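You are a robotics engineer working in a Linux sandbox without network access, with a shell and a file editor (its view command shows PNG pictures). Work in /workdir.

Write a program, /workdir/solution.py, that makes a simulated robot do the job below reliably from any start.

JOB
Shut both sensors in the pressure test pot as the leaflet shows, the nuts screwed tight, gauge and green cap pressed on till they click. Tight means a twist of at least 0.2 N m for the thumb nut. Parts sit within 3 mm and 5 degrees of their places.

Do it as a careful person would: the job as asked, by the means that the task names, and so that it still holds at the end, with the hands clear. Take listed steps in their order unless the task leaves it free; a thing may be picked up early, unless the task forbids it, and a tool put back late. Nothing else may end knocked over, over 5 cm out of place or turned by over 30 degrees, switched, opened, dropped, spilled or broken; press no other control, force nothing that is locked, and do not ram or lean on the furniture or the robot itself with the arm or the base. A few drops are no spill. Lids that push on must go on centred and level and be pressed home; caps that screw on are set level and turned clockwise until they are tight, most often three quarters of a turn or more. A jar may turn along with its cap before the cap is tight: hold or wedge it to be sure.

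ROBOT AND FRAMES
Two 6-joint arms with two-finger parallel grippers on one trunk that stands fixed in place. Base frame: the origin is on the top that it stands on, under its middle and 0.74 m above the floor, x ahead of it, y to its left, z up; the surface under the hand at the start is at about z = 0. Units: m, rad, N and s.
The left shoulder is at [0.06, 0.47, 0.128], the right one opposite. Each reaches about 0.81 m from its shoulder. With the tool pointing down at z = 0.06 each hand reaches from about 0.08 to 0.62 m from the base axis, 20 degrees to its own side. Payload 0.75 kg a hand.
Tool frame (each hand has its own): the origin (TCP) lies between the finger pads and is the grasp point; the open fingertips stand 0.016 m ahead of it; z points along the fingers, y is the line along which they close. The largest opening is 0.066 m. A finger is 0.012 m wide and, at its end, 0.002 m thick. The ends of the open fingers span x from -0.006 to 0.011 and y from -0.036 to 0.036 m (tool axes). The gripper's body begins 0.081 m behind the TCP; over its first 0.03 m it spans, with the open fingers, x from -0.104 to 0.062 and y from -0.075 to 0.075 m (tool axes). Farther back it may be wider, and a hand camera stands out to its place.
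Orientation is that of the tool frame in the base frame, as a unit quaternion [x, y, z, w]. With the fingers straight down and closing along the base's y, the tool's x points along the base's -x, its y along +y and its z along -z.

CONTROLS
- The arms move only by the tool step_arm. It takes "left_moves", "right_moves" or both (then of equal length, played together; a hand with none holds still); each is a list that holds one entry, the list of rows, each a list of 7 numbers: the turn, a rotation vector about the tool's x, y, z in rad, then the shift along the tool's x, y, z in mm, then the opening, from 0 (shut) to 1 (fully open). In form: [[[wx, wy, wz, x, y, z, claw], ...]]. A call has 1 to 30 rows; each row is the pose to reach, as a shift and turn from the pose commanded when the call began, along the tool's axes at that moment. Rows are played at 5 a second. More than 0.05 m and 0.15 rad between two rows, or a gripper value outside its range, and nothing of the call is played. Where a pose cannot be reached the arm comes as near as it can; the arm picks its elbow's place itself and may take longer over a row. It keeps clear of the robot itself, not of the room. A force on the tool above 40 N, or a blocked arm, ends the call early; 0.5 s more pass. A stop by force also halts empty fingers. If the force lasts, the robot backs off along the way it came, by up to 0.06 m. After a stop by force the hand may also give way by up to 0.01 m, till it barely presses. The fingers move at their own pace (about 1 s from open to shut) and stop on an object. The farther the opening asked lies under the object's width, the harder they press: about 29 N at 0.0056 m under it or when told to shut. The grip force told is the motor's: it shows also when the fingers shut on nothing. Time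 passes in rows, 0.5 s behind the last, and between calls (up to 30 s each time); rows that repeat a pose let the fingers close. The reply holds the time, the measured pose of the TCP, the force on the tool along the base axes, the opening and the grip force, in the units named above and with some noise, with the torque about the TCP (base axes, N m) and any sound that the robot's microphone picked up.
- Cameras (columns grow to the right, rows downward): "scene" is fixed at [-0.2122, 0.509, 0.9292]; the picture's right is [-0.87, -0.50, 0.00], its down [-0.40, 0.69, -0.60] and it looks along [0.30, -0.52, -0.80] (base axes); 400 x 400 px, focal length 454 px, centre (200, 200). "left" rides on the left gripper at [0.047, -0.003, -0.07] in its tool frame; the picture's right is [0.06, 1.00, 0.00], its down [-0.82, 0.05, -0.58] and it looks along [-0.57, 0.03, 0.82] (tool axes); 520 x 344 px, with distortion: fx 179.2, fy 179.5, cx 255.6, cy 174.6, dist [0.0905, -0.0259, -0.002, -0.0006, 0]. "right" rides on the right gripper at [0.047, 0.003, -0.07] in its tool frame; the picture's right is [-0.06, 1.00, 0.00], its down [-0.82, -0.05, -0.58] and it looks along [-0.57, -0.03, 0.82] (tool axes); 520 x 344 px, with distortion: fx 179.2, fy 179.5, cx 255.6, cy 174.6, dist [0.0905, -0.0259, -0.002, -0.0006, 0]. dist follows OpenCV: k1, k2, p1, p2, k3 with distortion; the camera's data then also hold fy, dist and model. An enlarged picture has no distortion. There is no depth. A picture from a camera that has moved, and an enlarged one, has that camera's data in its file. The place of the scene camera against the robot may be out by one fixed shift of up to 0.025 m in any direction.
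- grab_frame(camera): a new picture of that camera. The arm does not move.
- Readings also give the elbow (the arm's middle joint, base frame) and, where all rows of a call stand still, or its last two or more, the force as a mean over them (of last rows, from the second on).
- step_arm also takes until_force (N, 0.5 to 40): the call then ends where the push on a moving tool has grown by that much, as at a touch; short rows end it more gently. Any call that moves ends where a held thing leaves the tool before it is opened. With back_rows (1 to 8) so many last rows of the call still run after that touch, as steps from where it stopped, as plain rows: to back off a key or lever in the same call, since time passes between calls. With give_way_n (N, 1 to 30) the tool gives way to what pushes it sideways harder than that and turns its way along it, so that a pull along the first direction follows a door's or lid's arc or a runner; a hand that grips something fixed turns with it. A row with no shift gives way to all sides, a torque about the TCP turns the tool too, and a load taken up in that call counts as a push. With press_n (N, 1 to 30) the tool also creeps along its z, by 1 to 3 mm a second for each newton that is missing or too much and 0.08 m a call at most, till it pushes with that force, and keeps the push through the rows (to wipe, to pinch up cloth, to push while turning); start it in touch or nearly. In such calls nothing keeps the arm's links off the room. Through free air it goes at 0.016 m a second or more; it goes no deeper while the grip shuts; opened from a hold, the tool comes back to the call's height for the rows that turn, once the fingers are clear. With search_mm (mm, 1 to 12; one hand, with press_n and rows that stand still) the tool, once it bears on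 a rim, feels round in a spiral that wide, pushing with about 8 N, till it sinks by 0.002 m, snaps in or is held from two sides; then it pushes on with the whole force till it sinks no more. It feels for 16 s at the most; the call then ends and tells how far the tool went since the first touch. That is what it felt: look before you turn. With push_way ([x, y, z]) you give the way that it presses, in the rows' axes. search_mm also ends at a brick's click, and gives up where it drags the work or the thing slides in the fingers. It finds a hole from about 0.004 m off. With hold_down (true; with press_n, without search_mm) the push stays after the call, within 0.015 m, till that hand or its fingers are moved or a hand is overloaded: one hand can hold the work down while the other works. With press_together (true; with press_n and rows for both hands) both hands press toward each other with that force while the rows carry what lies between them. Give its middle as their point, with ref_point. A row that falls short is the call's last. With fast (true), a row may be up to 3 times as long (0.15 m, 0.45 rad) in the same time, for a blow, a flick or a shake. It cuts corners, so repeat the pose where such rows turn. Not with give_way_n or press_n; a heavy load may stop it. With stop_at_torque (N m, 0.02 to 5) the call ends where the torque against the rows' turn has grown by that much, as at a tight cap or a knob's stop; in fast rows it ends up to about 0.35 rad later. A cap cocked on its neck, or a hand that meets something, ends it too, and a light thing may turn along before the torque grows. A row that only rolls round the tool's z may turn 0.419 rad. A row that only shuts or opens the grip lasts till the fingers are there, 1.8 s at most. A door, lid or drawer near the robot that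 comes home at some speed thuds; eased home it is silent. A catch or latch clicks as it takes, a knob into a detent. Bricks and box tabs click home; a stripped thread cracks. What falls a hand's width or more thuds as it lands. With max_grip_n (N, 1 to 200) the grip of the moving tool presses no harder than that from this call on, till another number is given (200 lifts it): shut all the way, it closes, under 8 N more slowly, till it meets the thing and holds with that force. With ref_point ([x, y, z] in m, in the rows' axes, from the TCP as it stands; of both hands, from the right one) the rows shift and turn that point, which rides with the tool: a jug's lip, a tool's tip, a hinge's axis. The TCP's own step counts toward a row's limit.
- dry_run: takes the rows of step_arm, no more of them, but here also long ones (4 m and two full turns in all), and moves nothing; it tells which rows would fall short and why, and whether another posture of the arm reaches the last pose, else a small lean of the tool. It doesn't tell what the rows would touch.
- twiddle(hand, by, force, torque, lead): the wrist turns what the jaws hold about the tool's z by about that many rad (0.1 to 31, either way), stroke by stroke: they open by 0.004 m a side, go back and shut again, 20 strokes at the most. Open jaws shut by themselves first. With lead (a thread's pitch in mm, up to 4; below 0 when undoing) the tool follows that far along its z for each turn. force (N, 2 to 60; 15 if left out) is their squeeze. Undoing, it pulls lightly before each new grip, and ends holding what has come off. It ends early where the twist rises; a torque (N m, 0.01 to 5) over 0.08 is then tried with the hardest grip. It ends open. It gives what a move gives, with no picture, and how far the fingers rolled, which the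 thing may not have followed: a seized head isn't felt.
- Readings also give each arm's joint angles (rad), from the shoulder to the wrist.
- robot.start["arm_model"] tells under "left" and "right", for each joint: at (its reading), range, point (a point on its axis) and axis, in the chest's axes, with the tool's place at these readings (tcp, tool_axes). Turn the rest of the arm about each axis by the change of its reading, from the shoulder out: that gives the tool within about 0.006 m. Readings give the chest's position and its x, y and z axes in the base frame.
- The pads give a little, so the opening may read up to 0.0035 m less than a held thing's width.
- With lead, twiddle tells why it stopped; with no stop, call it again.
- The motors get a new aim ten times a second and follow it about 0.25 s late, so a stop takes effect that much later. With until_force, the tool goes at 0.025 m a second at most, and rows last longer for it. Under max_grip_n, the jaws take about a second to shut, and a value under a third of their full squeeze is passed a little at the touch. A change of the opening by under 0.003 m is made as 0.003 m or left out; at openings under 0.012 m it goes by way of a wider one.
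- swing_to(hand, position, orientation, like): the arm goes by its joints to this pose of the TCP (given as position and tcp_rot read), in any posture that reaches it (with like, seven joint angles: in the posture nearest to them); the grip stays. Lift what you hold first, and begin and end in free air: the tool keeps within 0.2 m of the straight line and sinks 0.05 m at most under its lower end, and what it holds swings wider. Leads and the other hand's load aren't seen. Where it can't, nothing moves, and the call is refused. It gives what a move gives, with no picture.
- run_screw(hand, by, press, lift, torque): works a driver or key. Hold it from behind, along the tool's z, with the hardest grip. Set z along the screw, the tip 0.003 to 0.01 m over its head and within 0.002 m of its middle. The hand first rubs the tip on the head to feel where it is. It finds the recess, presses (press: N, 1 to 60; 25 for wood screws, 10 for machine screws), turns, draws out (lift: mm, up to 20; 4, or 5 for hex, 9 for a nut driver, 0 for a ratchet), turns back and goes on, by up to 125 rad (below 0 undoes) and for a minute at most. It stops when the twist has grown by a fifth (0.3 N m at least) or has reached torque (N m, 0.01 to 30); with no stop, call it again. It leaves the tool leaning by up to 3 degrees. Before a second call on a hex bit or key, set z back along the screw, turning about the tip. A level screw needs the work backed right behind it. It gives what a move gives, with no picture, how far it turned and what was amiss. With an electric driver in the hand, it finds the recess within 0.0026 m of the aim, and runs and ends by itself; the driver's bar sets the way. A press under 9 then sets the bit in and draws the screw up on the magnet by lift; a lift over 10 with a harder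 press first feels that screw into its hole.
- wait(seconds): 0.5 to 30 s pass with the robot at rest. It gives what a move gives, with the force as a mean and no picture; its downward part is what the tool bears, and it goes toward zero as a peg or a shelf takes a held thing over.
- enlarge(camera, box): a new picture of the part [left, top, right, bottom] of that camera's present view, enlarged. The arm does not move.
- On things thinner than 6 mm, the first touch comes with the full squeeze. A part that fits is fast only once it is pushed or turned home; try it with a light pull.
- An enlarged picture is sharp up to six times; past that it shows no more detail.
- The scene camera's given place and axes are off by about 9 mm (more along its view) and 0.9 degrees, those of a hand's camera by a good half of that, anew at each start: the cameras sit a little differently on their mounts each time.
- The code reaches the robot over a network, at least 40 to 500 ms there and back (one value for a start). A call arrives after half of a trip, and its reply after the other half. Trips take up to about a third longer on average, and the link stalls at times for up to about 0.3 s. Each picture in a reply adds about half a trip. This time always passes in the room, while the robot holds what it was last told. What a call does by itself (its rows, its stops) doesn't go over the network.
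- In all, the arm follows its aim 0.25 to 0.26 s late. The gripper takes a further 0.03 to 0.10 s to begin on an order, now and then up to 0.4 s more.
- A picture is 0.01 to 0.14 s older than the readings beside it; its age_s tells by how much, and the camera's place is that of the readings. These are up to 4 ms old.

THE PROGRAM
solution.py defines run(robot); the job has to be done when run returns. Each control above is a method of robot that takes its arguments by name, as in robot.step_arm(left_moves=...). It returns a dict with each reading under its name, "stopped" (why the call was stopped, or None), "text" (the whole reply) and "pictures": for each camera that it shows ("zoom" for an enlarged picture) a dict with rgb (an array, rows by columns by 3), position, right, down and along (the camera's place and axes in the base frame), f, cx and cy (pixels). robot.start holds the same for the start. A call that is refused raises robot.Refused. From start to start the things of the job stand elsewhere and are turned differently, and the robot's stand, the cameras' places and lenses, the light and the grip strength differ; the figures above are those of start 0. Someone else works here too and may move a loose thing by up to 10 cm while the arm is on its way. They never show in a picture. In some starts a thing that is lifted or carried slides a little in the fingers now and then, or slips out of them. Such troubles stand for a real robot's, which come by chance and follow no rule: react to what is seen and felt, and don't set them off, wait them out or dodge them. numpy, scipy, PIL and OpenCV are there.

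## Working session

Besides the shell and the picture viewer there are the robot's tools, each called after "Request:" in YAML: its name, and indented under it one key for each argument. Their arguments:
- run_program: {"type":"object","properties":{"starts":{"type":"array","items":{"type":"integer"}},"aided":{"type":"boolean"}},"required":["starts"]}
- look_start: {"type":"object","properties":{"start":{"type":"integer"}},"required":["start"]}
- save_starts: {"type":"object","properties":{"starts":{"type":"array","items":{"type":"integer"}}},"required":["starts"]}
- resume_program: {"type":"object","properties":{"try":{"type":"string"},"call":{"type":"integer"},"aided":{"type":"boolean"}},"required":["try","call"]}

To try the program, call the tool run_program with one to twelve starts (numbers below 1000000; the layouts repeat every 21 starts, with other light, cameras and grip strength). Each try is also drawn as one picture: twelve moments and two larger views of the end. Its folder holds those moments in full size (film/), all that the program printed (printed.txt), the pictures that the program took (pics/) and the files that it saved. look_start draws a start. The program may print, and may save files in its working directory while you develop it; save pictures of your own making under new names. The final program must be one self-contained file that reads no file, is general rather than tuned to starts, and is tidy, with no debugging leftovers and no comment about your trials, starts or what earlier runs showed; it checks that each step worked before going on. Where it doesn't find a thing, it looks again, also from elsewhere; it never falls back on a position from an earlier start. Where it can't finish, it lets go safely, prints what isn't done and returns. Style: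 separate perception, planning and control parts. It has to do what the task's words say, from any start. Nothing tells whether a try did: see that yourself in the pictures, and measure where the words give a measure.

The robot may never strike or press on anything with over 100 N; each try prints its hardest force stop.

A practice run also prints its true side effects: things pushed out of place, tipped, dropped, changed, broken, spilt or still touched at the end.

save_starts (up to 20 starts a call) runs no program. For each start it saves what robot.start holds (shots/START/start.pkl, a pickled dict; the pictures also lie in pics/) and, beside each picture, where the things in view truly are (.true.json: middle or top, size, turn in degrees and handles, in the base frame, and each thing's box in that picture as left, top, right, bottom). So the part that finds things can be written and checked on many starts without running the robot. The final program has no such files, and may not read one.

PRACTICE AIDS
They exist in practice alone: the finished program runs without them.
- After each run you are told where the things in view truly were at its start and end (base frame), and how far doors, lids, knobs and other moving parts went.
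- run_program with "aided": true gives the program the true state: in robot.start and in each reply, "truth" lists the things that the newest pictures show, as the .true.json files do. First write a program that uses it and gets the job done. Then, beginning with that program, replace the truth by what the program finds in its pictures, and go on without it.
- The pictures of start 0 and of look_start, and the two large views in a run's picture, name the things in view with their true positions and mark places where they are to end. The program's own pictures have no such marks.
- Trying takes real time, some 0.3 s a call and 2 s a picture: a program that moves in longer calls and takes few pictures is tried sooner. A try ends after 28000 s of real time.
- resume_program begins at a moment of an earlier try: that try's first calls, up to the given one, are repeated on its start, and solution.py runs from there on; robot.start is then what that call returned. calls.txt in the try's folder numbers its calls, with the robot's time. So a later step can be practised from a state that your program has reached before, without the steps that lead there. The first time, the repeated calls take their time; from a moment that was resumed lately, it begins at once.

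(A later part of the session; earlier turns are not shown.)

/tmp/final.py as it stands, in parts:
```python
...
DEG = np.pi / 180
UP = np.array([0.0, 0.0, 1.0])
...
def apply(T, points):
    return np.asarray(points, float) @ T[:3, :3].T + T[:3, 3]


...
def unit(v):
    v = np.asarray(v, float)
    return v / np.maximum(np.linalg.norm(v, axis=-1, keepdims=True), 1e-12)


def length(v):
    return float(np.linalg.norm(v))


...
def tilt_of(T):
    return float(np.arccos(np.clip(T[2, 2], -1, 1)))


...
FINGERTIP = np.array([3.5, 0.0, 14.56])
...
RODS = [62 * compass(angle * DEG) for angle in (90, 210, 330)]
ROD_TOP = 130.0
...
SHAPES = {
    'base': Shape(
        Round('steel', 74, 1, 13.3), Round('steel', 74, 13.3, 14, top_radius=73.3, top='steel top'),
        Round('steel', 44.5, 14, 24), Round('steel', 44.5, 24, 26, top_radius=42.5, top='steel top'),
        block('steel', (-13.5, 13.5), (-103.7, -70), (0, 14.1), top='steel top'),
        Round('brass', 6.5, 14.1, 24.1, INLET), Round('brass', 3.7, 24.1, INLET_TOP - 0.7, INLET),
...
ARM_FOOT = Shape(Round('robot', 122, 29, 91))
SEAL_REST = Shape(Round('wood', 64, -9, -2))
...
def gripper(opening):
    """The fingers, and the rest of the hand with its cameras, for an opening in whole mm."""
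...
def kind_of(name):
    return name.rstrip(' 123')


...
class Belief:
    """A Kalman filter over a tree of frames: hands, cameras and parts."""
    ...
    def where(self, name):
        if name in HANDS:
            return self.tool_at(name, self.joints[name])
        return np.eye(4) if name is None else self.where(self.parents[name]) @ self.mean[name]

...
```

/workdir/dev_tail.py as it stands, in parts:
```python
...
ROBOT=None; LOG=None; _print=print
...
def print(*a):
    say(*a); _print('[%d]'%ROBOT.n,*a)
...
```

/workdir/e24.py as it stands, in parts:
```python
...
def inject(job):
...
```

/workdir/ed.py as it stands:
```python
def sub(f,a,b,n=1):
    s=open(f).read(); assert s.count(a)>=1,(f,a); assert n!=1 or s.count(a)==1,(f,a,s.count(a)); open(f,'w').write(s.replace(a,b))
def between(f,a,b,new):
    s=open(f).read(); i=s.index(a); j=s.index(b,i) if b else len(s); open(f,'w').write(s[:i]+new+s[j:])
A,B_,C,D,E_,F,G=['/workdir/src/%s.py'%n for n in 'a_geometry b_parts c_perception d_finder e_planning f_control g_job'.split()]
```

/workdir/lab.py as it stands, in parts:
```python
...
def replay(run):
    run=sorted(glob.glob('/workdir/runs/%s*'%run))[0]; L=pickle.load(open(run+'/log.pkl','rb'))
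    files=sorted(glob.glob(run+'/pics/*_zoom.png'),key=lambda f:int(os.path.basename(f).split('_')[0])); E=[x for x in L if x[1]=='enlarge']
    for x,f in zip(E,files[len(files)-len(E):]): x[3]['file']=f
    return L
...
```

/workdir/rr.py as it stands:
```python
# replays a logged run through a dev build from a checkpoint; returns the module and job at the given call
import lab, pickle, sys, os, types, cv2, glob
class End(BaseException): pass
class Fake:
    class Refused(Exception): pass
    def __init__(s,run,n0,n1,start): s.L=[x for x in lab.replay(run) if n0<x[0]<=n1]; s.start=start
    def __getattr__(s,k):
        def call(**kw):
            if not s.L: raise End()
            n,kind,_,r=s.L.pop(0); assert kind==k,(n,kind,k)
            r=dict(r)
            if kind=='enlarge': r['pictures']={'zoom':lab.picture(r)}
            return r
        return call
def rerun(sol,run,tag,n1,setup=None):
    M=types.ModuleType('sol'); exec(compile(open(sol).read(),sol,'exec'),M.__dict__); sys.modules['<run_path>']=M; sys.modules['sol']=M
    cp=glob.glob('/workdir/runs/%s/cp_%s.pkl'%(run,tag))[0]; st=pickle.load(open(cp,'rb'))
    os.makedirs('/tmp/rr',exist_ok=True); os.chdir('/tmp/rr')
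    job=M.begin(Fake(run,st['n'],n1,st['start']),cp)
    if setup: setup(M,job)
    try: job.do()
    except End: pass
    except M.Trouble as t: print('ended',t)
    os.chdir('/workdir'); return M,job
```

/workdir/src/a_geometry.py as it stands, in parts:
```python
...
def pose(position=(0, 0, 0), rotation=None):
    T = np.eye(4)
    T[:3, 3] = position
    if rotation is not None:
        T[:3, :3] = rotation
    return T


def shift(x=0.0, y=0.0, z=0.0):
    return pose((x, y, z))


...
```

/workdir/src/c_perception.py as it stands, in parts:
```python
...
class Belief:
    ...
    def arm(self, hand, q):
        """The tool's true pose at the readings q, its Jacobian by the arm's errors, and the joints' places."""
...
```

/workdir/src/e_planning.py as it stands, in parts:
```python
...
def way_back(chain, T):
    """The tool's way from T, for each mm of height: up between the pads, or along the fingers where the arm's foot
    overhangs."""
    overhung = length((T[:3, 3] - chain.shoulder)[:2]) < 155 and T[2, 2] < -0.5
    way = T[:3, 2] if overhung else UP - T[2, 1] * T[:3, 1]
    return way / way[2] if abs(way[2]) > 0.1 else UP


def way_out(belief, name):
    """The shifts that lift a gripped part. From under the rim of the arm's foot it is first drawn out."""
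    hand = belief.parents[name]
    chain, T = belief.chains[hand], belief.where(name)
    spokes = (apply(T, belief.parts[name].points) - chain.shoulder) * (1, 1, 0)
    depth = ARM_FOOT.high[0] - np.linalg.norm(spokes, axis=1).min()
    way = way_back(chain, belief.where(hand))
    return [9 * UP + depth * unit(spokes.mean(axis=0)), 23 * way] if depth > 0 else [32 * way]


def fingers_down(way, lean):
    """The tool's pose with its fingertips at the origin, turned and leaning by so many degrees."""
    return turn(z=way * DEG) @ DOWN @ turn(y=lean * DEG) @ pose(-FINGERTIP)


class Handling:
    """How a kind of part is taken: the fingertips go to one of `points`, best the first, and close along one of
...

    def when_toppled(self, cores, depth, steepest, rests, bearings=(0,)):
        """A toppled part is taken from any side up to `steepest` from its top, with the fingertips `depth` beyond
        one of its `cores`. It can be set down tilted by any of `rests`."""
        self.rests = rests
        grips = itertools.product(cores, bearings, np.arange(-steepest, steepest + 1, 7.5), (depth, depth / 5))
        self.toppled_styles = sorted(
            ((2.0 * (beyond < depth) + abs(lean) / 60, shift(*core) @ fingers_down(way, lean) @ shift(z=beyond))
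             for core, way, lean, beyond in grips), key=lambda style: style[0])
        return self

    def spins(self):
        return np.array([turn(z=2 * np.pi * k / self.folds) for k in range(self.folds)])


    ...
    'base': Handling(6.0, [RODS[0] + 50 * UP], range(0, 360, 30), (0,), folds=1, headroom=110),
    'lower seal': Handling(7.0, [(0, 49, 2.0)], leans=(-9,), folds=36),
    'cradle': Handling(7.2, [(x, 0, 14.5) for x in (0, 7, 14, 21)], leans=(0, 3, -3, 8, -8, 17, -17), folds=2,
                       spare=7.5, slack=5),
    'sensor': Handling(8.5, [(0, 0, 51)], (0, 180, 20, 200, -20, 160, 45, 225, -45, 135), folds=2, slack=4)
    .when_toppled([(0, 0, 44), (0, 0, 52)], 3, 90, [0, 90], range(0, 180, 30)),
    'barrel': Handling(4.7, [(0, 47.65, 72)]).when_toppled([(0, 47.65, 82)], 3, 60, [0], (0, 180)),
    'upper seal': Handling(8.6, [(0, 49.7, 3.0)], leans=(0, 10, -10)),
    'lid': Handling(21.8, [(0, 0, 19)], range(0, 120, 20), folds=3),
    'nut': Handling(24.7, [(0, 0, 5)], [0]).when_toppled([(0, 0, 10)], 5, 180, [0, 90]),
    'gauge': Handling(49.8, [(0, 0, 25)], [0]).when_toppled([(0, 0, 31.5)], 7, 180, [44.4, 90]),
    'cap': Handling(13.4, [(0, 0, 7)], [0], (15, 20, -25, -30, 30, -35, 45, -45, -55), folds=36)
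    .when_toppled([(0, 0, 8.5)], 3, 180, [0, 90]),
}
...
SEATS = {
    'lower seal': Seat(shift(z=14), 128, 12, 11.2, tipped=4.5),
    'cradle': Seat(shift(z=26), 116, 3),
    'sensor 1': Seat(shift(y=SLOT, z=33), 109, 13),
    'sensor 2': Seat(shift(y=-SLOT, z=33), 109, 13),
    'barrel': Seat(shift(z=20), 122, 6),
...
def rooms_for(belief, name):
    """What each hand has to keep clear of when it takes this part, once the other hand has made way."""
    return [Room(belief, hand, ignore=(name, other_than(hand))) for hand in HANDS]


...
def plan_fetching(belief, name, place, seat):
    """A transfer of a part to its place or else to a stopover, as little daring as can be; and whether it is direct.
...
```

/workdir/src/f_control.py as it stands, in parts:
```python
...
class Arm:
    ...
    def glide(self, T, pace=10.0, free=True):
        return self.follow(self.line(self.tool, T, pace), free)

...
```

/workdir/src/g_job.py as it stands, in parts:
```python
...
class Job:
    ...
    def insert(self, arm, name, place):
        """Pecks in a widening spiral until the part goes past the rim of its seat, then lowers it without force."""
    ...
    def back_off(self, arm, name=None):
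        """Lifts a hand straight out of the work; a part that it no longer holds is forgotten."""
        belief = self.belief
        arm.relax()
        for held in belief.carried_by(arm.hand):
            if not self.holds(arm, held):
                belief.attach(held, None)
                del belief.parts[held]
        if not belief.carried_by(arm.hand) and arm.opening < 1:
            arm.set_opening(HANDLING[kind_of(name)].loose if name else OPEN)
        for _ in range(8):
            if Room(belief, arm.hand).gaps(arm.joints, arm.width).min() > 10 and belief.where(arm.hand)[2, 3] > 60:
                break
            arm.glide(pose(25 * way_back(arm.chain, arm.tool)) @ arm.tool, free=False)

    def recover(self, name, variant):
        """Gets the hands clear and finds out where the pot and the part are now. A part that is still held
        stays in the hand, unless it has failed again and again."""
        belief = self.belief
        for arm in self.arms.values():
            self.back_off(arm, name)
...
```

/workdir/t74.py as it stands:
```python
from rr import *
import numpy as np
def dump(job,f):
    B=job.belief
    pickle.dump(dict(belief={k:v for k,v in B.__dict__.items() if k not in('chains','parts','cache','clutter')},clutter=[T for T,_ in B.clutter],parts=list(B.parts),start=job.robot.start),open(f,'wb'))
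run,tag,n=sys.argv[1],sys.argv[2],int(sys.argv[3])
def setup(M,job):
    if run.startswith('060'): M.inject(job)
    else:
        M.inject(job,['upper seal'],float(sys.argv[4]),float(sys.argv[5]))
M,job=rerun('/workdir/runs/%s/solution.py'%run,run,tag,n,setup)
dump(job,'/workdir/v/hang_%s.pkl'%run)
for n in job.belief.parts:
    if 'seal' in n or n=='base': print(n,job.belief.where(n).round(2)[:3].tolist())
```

```bash
cd /workdir && python3 - <<'EOF'
from ed import *
sub('t74.py',"M.inject(job,['upper seal'],float(sys.argv[4]),float(sys.argv[5]))","S=M.ROBOT.start; rng=np.random.default_rng(int(abs(S['right_position'][0]*1e5+S['left_position'][1]*1e5))); u=[rng.uniform(0.05,0.6) for _ in range(4)][-1]; M.inject(job,['upper seal'],u,u)")
EOF
(python3 t74.py 055_start5 16 334 2>&1 | tail -3) & (python3 t74.py 055_start8 16 474 2>&1 | tail -3); wait; sed -n 1,25p lab.py; python3 - <<'EOF'
import glob,cv2,numpy as np,os,sys
sys.path.insert(0,'/workdir')
import lab
ims=[]
for run,ns in (('055_start5',(334,)),('055_start8',(474,)),('060_start3',(161,))):
    L=[(n,r.get('file')) for n,k,kw,r in lab.replay(run) if k=='enlarge' and n<=ns[0]][-4:]
    for n,f in L:
        im=cv2.resize(cv2.imread(f),(390,260),interpolation=cv2.INTER_AREA); im=(255*(im/255.)**0.75).astype(np.uint8); cv2.putText(im,'%s %d'%(run,n),(3,14),0,0.5,(0,255,255),1); ims.append(im)
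cv2.imwrite('/workdir/v/a.png',np.vstack([np.hstack(ims[i:i+4]) for i in range(0,12,4)]))
EOF
```

```text
base [[-0.23, 0.97, 0.0, 245.76], [-0.97, -0.23, 0.0, -5.72], [0.0, -0.0, 1.0, -0.93]]
lower seal [[1.0, 0.06, 0.01, 246.23], [-0.06, 1.0, -0.01, -5.84], [-0.01, 0.01, 1.0, 11.63]]
upper seal [[-0.99, 0.06, -0.08, 226.46], [-0.09, -0.04, 1.0, 53.71], [0.05, 1.0, 0.05, 78.59]]
base [[-0.23, -0.97, 0.0, 153.46], [0.97, -0.23, 0.0, -3.19], [0.0, 0.0, 1.0, 0.28]]
lower seal [[0.97, -0.23, 0.0, 153.21], [0.23, 0.97, 0.02, -3.02], [-0.01, -0.02, 1.0, 13.01]]
upper seal [[0.97, 0.09, -0.23, 122.02], [-0.25, 0.45, -0.86, -70.27], [0.02, 0.89, 0.46, 47.97]]
# offline helpers around the src parts
import pickle, glob, os, sys, time
for _f in sorted(glob.glob('/workdir/src/*.py')): exec(compile(open(_f).read(),_f,'exec'))
np.set_printoptions(precision=2,suppress=True,linewidth=170)
TN={'test pot base':'base','lower seal':'lower seal','upper seal':'upper seal','sensor cradle':'cradle','clear barrel':'barrel','pot lid':'lid','thumb nut':'nut','pressure gauge':'gauge','inlet cap':'cap','finished sensor':'sensor','sensor holder':'holder'}
def truth_poses(truths):
    P={}
    for tr in truths:
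        for t in tr or []:
            if t['name'] not in TN: continue
            k=TN[t['name']]; c=np.array(t['centre'])*1000
            T=shift(c[0],c[1],t['foot_top_z'][0]*1000)@turn(z=t['yaw']*DEG)
            if k=='base': T=T@shift(y=15)
            same=[n for n in P if kind_of(n)==k]
            if any(length(P[n][:2,3]-T[:2,3])<8 for n in same): continue
            P[k+(' %d'%(len(same)+1) if k in('nut','sensor') else '')]=T
    return P
def draw(rgb,fits,scale=1):
    im=cv2.resize(rgb,None,fx=scale,fy=scale,interpolation=cv2.INTER_CUBIC)
    for f in fits:
        if not hasattr(f,'outline'): continue
        for p,ok in zip(f.outline.pixels,f.agreeing):
            cv2.circle(im,tuple(np.round(((p+.5)*scale-.5)*16).astype(int)),12,(0,255,0) if ok else (255,0,255),-1,cv2.LINE_AA,4)
    return im
def sheet(ims,cols,name='v/a.png'):
```

View /workdir/v/a.png

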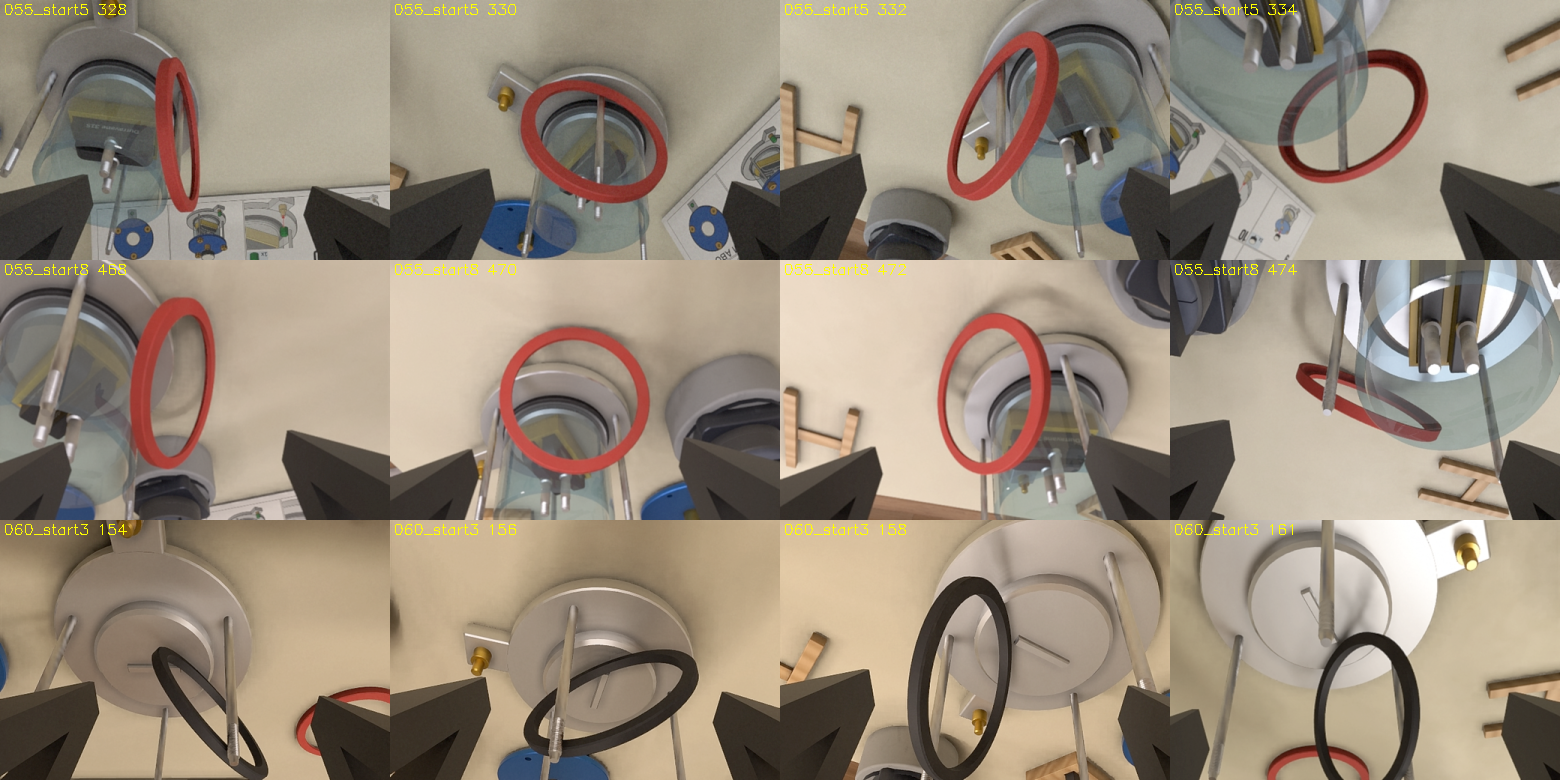

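```bash
cd /workdir && cat > t75.py <<'EOF'
from ed import *
between(E_, 'def way_out(belief, name):', 'def fingers_down', '''def way_out(belief, name):
    """The shifts that lift a gripped part. From among the rods it goes straight up over them; from under the rim
    of the arm's foot it is first drawn out."""
    hand, shape = belief.parents[name], belief.parts[name]
    chain, points = belief.chains[hand], apply(belief.where(name), shape.points)
    if length(belief.between('base', name)[:2, 3]) < length(RODS[0]) + shape.radius - 10:
        return [max(32.0, ROD_TOP + 12 - points[:, 2].min()) * UP]
    spokes = (points - chain.shoulder) * (1, 1, 0)
    depth = ARM_FOOT.high[0] - np.linalg.norm(spokes, axis=1).min()
    way = way_back(chain, belief.where(hand))
    return [9 * UP + depth * unit(spokes.mean(axis=0)), 23 * way] if depth > 0 else [32 * way]


''')
sub(E_, """    'lower seal': Handling(7.0, [(0, 49, 2.0)], leans=(-9,), folds=36),
""", """    'lower seal': Handling(7.0, [(0, 49, 2.0)], leans=(-9,), folds=36)
    .when_toppled([(0, 49, 3.5)], 7.5, 75, [0, 15], (0, 180)),
""")
sub(E_, """    'upper seal': Handling(8.6, [(0, 49.7, 3.0)], leans=(0, 10, -10)),
""", """    'upper seal': Handling(8.6, [(0, 49.7, 3.0)], leans=(0, 10, -10))
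    .when_toppled([(0, 49.7, 4.5)], 7.5, 75, [0, 15], (0, 180)),
""")
EOF
python3 t75.py && cat > t76.py <<'EOF'
from lab import *
def load(f):
    st=pickle.load(open(f,'rb')); B=Belief(st['start']); B.__dict__.update(st['belief']); B.parts={n:SHAPES[kind_of(n)] for n in st['parts']}; B.clutter=[(T,SEAL_REST) for T in st['clutter']]; return B
if __name__=='__main__':
  for run,name in (('060_start3','lower seal'),('055_start5','upper seal'),('055_start8','upper seal')):
    B=load('v/hang_%s.pkl'%run); seat=SEATS[name]; t=time.time()
    try: plan,direct=plan_fetching(B,name,B.where('base')@seat.place,seat)
    except Trouble as e: print(run,e,time.time()-t); continue
    hand,grasp,place=plan; T=B.where(name)@grasp; P=place@grasp
    print(run,hand,'direct',direct,'tip',apply(T,FINGERTIP),'lean %.0f slant %.0f'%((np.pi-tilt_of(T))/DEG,np.degrees(np.arcsin(T[2,1]))),'in ring',apply(grasp,FINGERTIP),'-> ',place[:3,3],'tilt %.0f lean %.0f'%(tilt_of(place)/DEG,(np.pi-tilt_of(P))/DEG),'%.1f s'%(time.time()-t))
EOF
python3 t76.py
```

```text
060_start3 right direct False tip [230.14  69.03  74.49] lean 25 slant 1 in ring [49.   -1.06  2.44] ->  [344.92  35.     0.  ] tilt 0 lean 45 28.2 s
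055_start5 left direct True tip [275.78  56.78  71.4 ] lean 50 slant 3 in ring [-49.7   -4.57  -1.45] ->  [246.24  -5.42 103.37] tilt 0 lean 38 6.6 s
055_start8 right direct True tip [ 73.76 -58.82  42.18] lean 25 slant 1 in ring [-49.7   -4.57  -1.45] ->  [153.6   -3.17 104.58] tilt 0 lean 38 15.2 s
```

```bash
cd /workdir && cat > t77.py <<'EOF'
from t76 import *
B=load('v/hang_060_start3.pkl'); R=rooms_for(B,'lower seal')[1]
for lean in (22.5,37.5,45,-45):
    style=shift(0,49,3.5)@fingers_down(0,lean)@shift(z=1.5)
    T=shift(345,35,0.5)@style
    f=gripper(15)[0]; print(lean,apply(T,f.points)[:,2].min(), apply(T,FINGERTIP))
print(f.points[f.points[:,2]>13])
EOF
python3 t77.py; grep -n "class Shape" -A32 src/a_geometry.py; grep -n "class Block\|class Prism\|class Hull" -A40 src/a_geometry.py | grep -n -i "points" 
```

```text
22.5 2.259936225523157 [344.43  84.     2.61]
37.5 1.1337849869772452 [344.09  84.     2.81]
45 0.36389979629851155 [343.94  84.     2.94]
-45 0.9532536565624614 [346.06  84.     2.94]
[[ 3.54  7.   14.96]
 [ 3.54  9.46 14.96]
 [ 3.54 -9.46 14.96]
 [ 3.54 -7.   14.96]]
205:class Shape:
206-    """A rigid body made of solids. Its true outline may lie off theirs by its `roughness`."""
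207-
208-    def __init__(self, *solids, roughness=0.08):
209-        self.solids, self.roughness = solids, roughness
210-        self.points = np.vstack([solid.edges(np.array([1e4, 0, 0]), 8.0)[0] for solid in solids])
211-        self.low, self.high = self.points.min(axis=0), self.points.max(axis=0)
212-        self.middle = (self.low + self.high) / 2
213-        self.radius = np.linalg.norm(self.points - self.middle, axis=1).max() + 1
214-
215-    def distance(self, points):
216-        return np.min([solid.distance(points) for solid in self.solids], axis=0)
217-
218-
219-def gap_between(A, a, B, b, limit):
220-    """The distance between two placed shapes, or `limit` if it is more."""
221-    T = inverse(B) @ A
222-    if length(apply(T, a.middle) - b.middle) > a.radius + b.radius + limit:
223-        return limit
224-    for T, first, second in ((T, a, b), (inverse(T), b, a)):
225-        points = apply(T, first.points)
226-        points = points[np.all((points > second.low - abs(limit)) & (points < second.high + abs(limit)), axis=1)]
227-        if len(points):
228-            limit = min(limit, second.distance(points).min())
229-    return limit
230-
231-
232-@functools.lru_cache(None)
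233-def bar(radius, span):
234-    return Shape(Round('robot', radius, 0, span))
235-
236-
237-def link(start, end, radius):
32:182-    def distance(self, points):
33:183-        beyond = points @ self.normals.T - self.offsets
```

```bash
cd /workdir && cat > t78.py <<'EOF'
from ed import *
between(E_, '    def when_toppled(self', '    def spins(self)', '''    def when_toppled(self, cores, reaches, rests, bearings=(0,)):
        """A toppled part is taken from any side. `reaches` tells how far the fingertips may go beyond one of its
        `cores`, each with the steepest angle from its top. It can be set down tilted by any of `rests`."""
        self.rests = rests
        self.toppled_styles = sorted(
            ((2.0 * (beyond < max(reaches)) + abs(lean) / 60, shift(*core) @ fingers_down(way, lean) @ shift(z=beyond))
             for core, way, beyond in itertools.product(cores, bearings, reaches)
             for lean in np.arange(-reaches[beyond], reaches[beyond] + 1, 7.5)), key=lambda style: style[0])
        return self

''')
sub(E_, "[(0, 49, 3.5)], 7.5, 75, [0, 15]", "[(0, 49, 3.5)], {7.5: 75, 1.5: 15}, [0, 15]")
sub(E_, "[(0, 49.7, 4.5)], 7.5, 75, [0, 15]", "[(0, 49.7, 4.5)], {7.5: 75, 1.5: 15}, [0, 15]")
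sub(E_, "(0, 0, 52)], 3, 90, [0, 90]", "(0, 0, 52)], {3: 90, 0.6: 90}, [0, 90]")
sub(E_, "82)], 3, 60, [0]", "82)], {3: 60, 0.6: 60}, [0]")
sub(E_, "10)], 5, 180, [0, 90]", "10)], {5: 180, 1: 180}, [0, 90]")
sub(E_, "31.5)], 7, 180, [44.4", "31.5)], {7: 180, 1.4: 180}, [44.4")
sub(E_, "8.5)], 3, 180, [0, 90]", "8.5)], {3: 180, 0.6: 180}, [0, 90]")

sub(G, '''                break
            arm.glide(pose(25 * way_back(arm.chain, arm.tool)) @ arm.tool, free=False)
''', '''                break
            try:
                arm.glide(pose(25 * way_back(arm.chain, arm.tool)) @ arm.tool, free=False)
            except Trouble:
                if not arm.draw_in():
                    break
''') if 0 else None
EOF
python3 t78.py && python3 t76.py && awk 'length>120' src/*.py; python3 - <<'EOF'
import pickle,numpy as np
np.set_printoptions(precision=2,suppress=True,linewidth=200)
L=pickle.load(open('/workdir/runs/060_start0/log.pkl','rb'))
for n,k,kw,r in L:
    if 944<=n<=950 and 'right_position' in r: print(n,k,np.array(r['right_position'])*1e3,np.array(r['right_joint angles']),r['right_contact_force'],r['text'][-150:] if 'reach' in r['text'] else '')
EOF
grep -n "def margin" -A4 src/a_geometry.py; sed -n 128,136p src/c_perception.py
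```

```text
060_start3 right direct False tip [229.08  70.26  68.7 ] lean 17 slant 1 in ring [49.   -5.95 -1.07] ->  [345.08  34.22  13.58] tilt 15 lean 42 43.0 s
055_start5 left direct True tip [275.78  56.78  71.4 ] lean 50 slant 3 in ring [-49.7   -4.57  -1.45] ->  [246.24  -5.42 103.37] tilt 0 lean 38 4.2 s
055_start8 right direct True tip [ 73.76 -58.82  42.18] lean 25 slant 1 in ring [-49.7   -4.57  -1.45] ->  [153.6   -3.17 104.58] tilt 0 lean 38 11.6 s
944 step_arm [256.   58.1 146.1] [ 0.99  0.68  0.    0.97  0.7   1.44 -1.37] [8.6, 9.3, 8.3] 
945 swing_to [255.9  58.1 146.1] [ 0.99  0.68  0.    0.97  0.7   1.44 -1.37] [8.6, 8.5, 7.9] 
946 swing_to [256.   58.  146.1] [ 0.99  0.68  0.    0.97  0.7   1.44 -1.36] [1.2, 2.9, 0.2] 
947 step_arm [255.7  57.4 146.3] [ 0.99  0.68  0.    0.97  0.7   1.44 -1.37] [-0.6, 1.6, -2.1] 
948 step_arm [255.8  57.3 146.4] [ 0.99  0.68  0.    0.97  0.7   1.44 -1.37] [-0.4, 2.5, -1.5] 
950 step_arm [255.9  57.2 146.6] [ 0.99  0.68  0.    0.97  0.7   1.44 -1.37] [1.1, 2.1, -1.6] 
312:    def margin(self, q):
313-        """How far the nearest joint is from its limit."""
314-        return float(np.minimum(q - self.limits[:, 0], self.limits[:, 1] - q).min())
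    def joints_for(self, hand, T, near=None):
        """The readings at which the tool is truly at T, or None."""
        chain = self.chains[hand]
        q = chain.solve(T) if near is None else near
        for _ in range(3):
            if q is not None:
                q = chain.refine(chain.forward(q)[0] @ inverse(self.tool_at(hand, q)) @ T, q)
        return q
```

```bash
cd /workdir && ls && diff <(cat old/src_058/*.py) <(cat src/*.py) && wc -l src/*.py
```

```text
calls.py
dd.py
dev.py
dev_head.py
dev_tail.py
e10.py
e11.py
e12.py
e20.py
e21.py
e22.py
e23.py
e24.py
e6.py
e7.py
e8.py
e9.py
ed.py
hk2.py
hk_sup.py
hk_yaw.py
hook.py
kin_005_start0.pkl
kin_005_start1.pkl
lab.py
m.sh
mk.sh
mont.py
moved.py
o1.txt
o2.txt
old
p1.py
p2.py
p3.py
p4.py
p5.py
p6.py
p7.py
p8.py
pics
pm.py
rp.py
rr.py
runs
shots
sim.py
slides.py
solution.py
src
start0
t1.py
t10.py
t11.py
t12.py
t13.py
t14.py
t15.py
t16.py
t17.py
t18.py
t19.py
t2.py
t20.py
t21.py
t22.py
t23.py
t24.py
t3.py
t30.py
t31.py
t32.py
t33.py
t34.py
t4.py
t40.py
t41.py
t42.py
t43.py
t44.py
t45.py
t46.py
t47.py
t48.py
t5.py
t50.py
t51.out
t51.py
t52.py
t6.py
t60.py
t61.py
t62.py
t63.py
t64.py
t65.py
t66.py
t67.py
t68.py
t69.py
t7.py
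t70.py
t71.py
t72.py
t73.py
t74.py
t75.py
t76.py
t77.py
t78.py
t8.py
t9.py
v
x.py
xlib.py
1595,1598c1595,1601
<     """The shifts that lift a gripped part. From under the rim of the arm's foot it is first drawn out."""
<     hand = belief.parents[name]
<     chain, T = belief.chains[hand], belief.where(name)
<     spokes = (apply(T, belief.parts[name].points) - chain.shoulder) * (1, 1, 0)
---
>     """The shifts that lift a gripped part. From among the rods it goes straight up over them; from under the rim
>     of the arm's foot it is first drawn out."""
>     hand, shape = belief.parents[name], belief.parts[name]
>     chain, points = belief.chains[hand], apply(belief.where(name), shape.points)
>     if length(belief.between('base', name)[:2, 3]) < length(RODS[0]) + shape.radius - 10:
>         return [max(32.0, ROD_TOP + 12 - points[:, 2].min()) * UP]
>     spokes = (points - chain.shoulder) * (1, 1, 0)
1623,1625c1626,1628
<     def when_toppled(self, cores, depth, steepest, rests, bearings=(0,)):
<         """A toppled part is taken from any side up to `steepest` from its top, with the fingertips `depth` beyond
<         one of its `cores`. It can be set down tilted by any of `rests`."""
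---
>     def when_toppled(self, cores, reaches, rests, bearings=(0,)):
>         """A toppled part is taken from any side. `reaches` tells how far the fingertips may go beyond one of its
>         `cores`, each with the steepest angle from its top. It can be set down tilted by any of `rests`."""
1627d1629
<         grips = itertools.product(cores, bearings, np.arange(-steepest, steepest + 1, 7.5), (depth, depth / 5))
1629,1630c1631,1633
<             ((2.0 * (beyond < depth) + abs(lean) / 60, shift(*core) @ fingers_down(way, lean) @ shift(z=beyond))
<              for core, way, lean, beyond in grips), key=lambda style: style[0])
---
>             ((2.0 * (beyond < max(reaches)) + abs(lean) / 60, shift(*core) @ fingers_down(way, lean) @ shift(z=beyond))
>              for core, way, beyond in itertools.product(cores, bearings, reaches)
>              for lean in np.arange(-reaches[beyond], reaches[beyond] + 1, 7.5)), key=lambda style: style[0])
1639c1642,1643
<     'lower seal': Handling(7.0, [(0, 49, 2.0)], leans=(-9,), folds=36),
---
>     'lower seal': Handling(7.0, [(0, 49, 2.0)], leans=(-9,), folds=36)
>     .when_toppled([(0, 49, 3.5)], {7.5: 75, 1.5: 15}, [0, 15], (0, 180)),
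1643,1645c1647,1650
<     .when_toppled([(0, 0, 44), (0, 0, 52)], 3, 90, [0, 90], range(0, 180, 30)),
<     'barrel': Handling(4.7, [(0, 47.65, 72)]).when_toppled([(0, 47.65, 82)], 3, 60, [0], (0, 180)),
<     'upper seal': Handling(8.6, [(0, 49.7, 3.0)], leans=(0, 10, -10)),
---
>     .when_toppled([(0, 0, 44), (0, 0, 52)], {3: 90, 0.6: 90}, [0, 90], range(0, 180, 30)),
>     'barrel': Handling(4.7, [(0, 47.65, 72)]).when_toppled([(0, 47.65, 82)], {3: 60, 0.6: 60}, [0], (0, 180)),
>     'upper seal': Handling(8.6, [(0, 49.7, 3.0)], leans=(0, 10, -10))
>     .when_toppled([(0, 49.7, 4.5)], {7.5: 75, 1.5: 15}, [0, 15], (0, 180)),
1647,1648c1652,1653
<     'nut': Handling(24.7, [(0, 0, 5)], [0]).when_toppled([(0, 0, 10)], 5, 180, [0, 90]),
<     'gauge': Handling(49.8, [(0, 0, 25)], [0]).when_toppled([(0, 0, 31.5)], 7, 180, [44.4, 90]),
---
>     'nut': Handling(24.7, [(0, 0, 5)], [0]).when_toppled([(0, 0, 10)], {5: 180, 1: 180}, [0, 90]),
>     'gauge': Handling(49.8, [(0, 0, 25)], [0]).when_toppled([(0, 0, 31.5)], {7: 180, 1.4: 180}, [44.4, 90]),
1650c1655
<     .when_toppled([(0, 0, 8.5)], 3, 180, [0, 90]),
---
>     .when_toppled([(0, 0, 8.5)], {3: 180, 0.6: 180}, [0, 90]),
```

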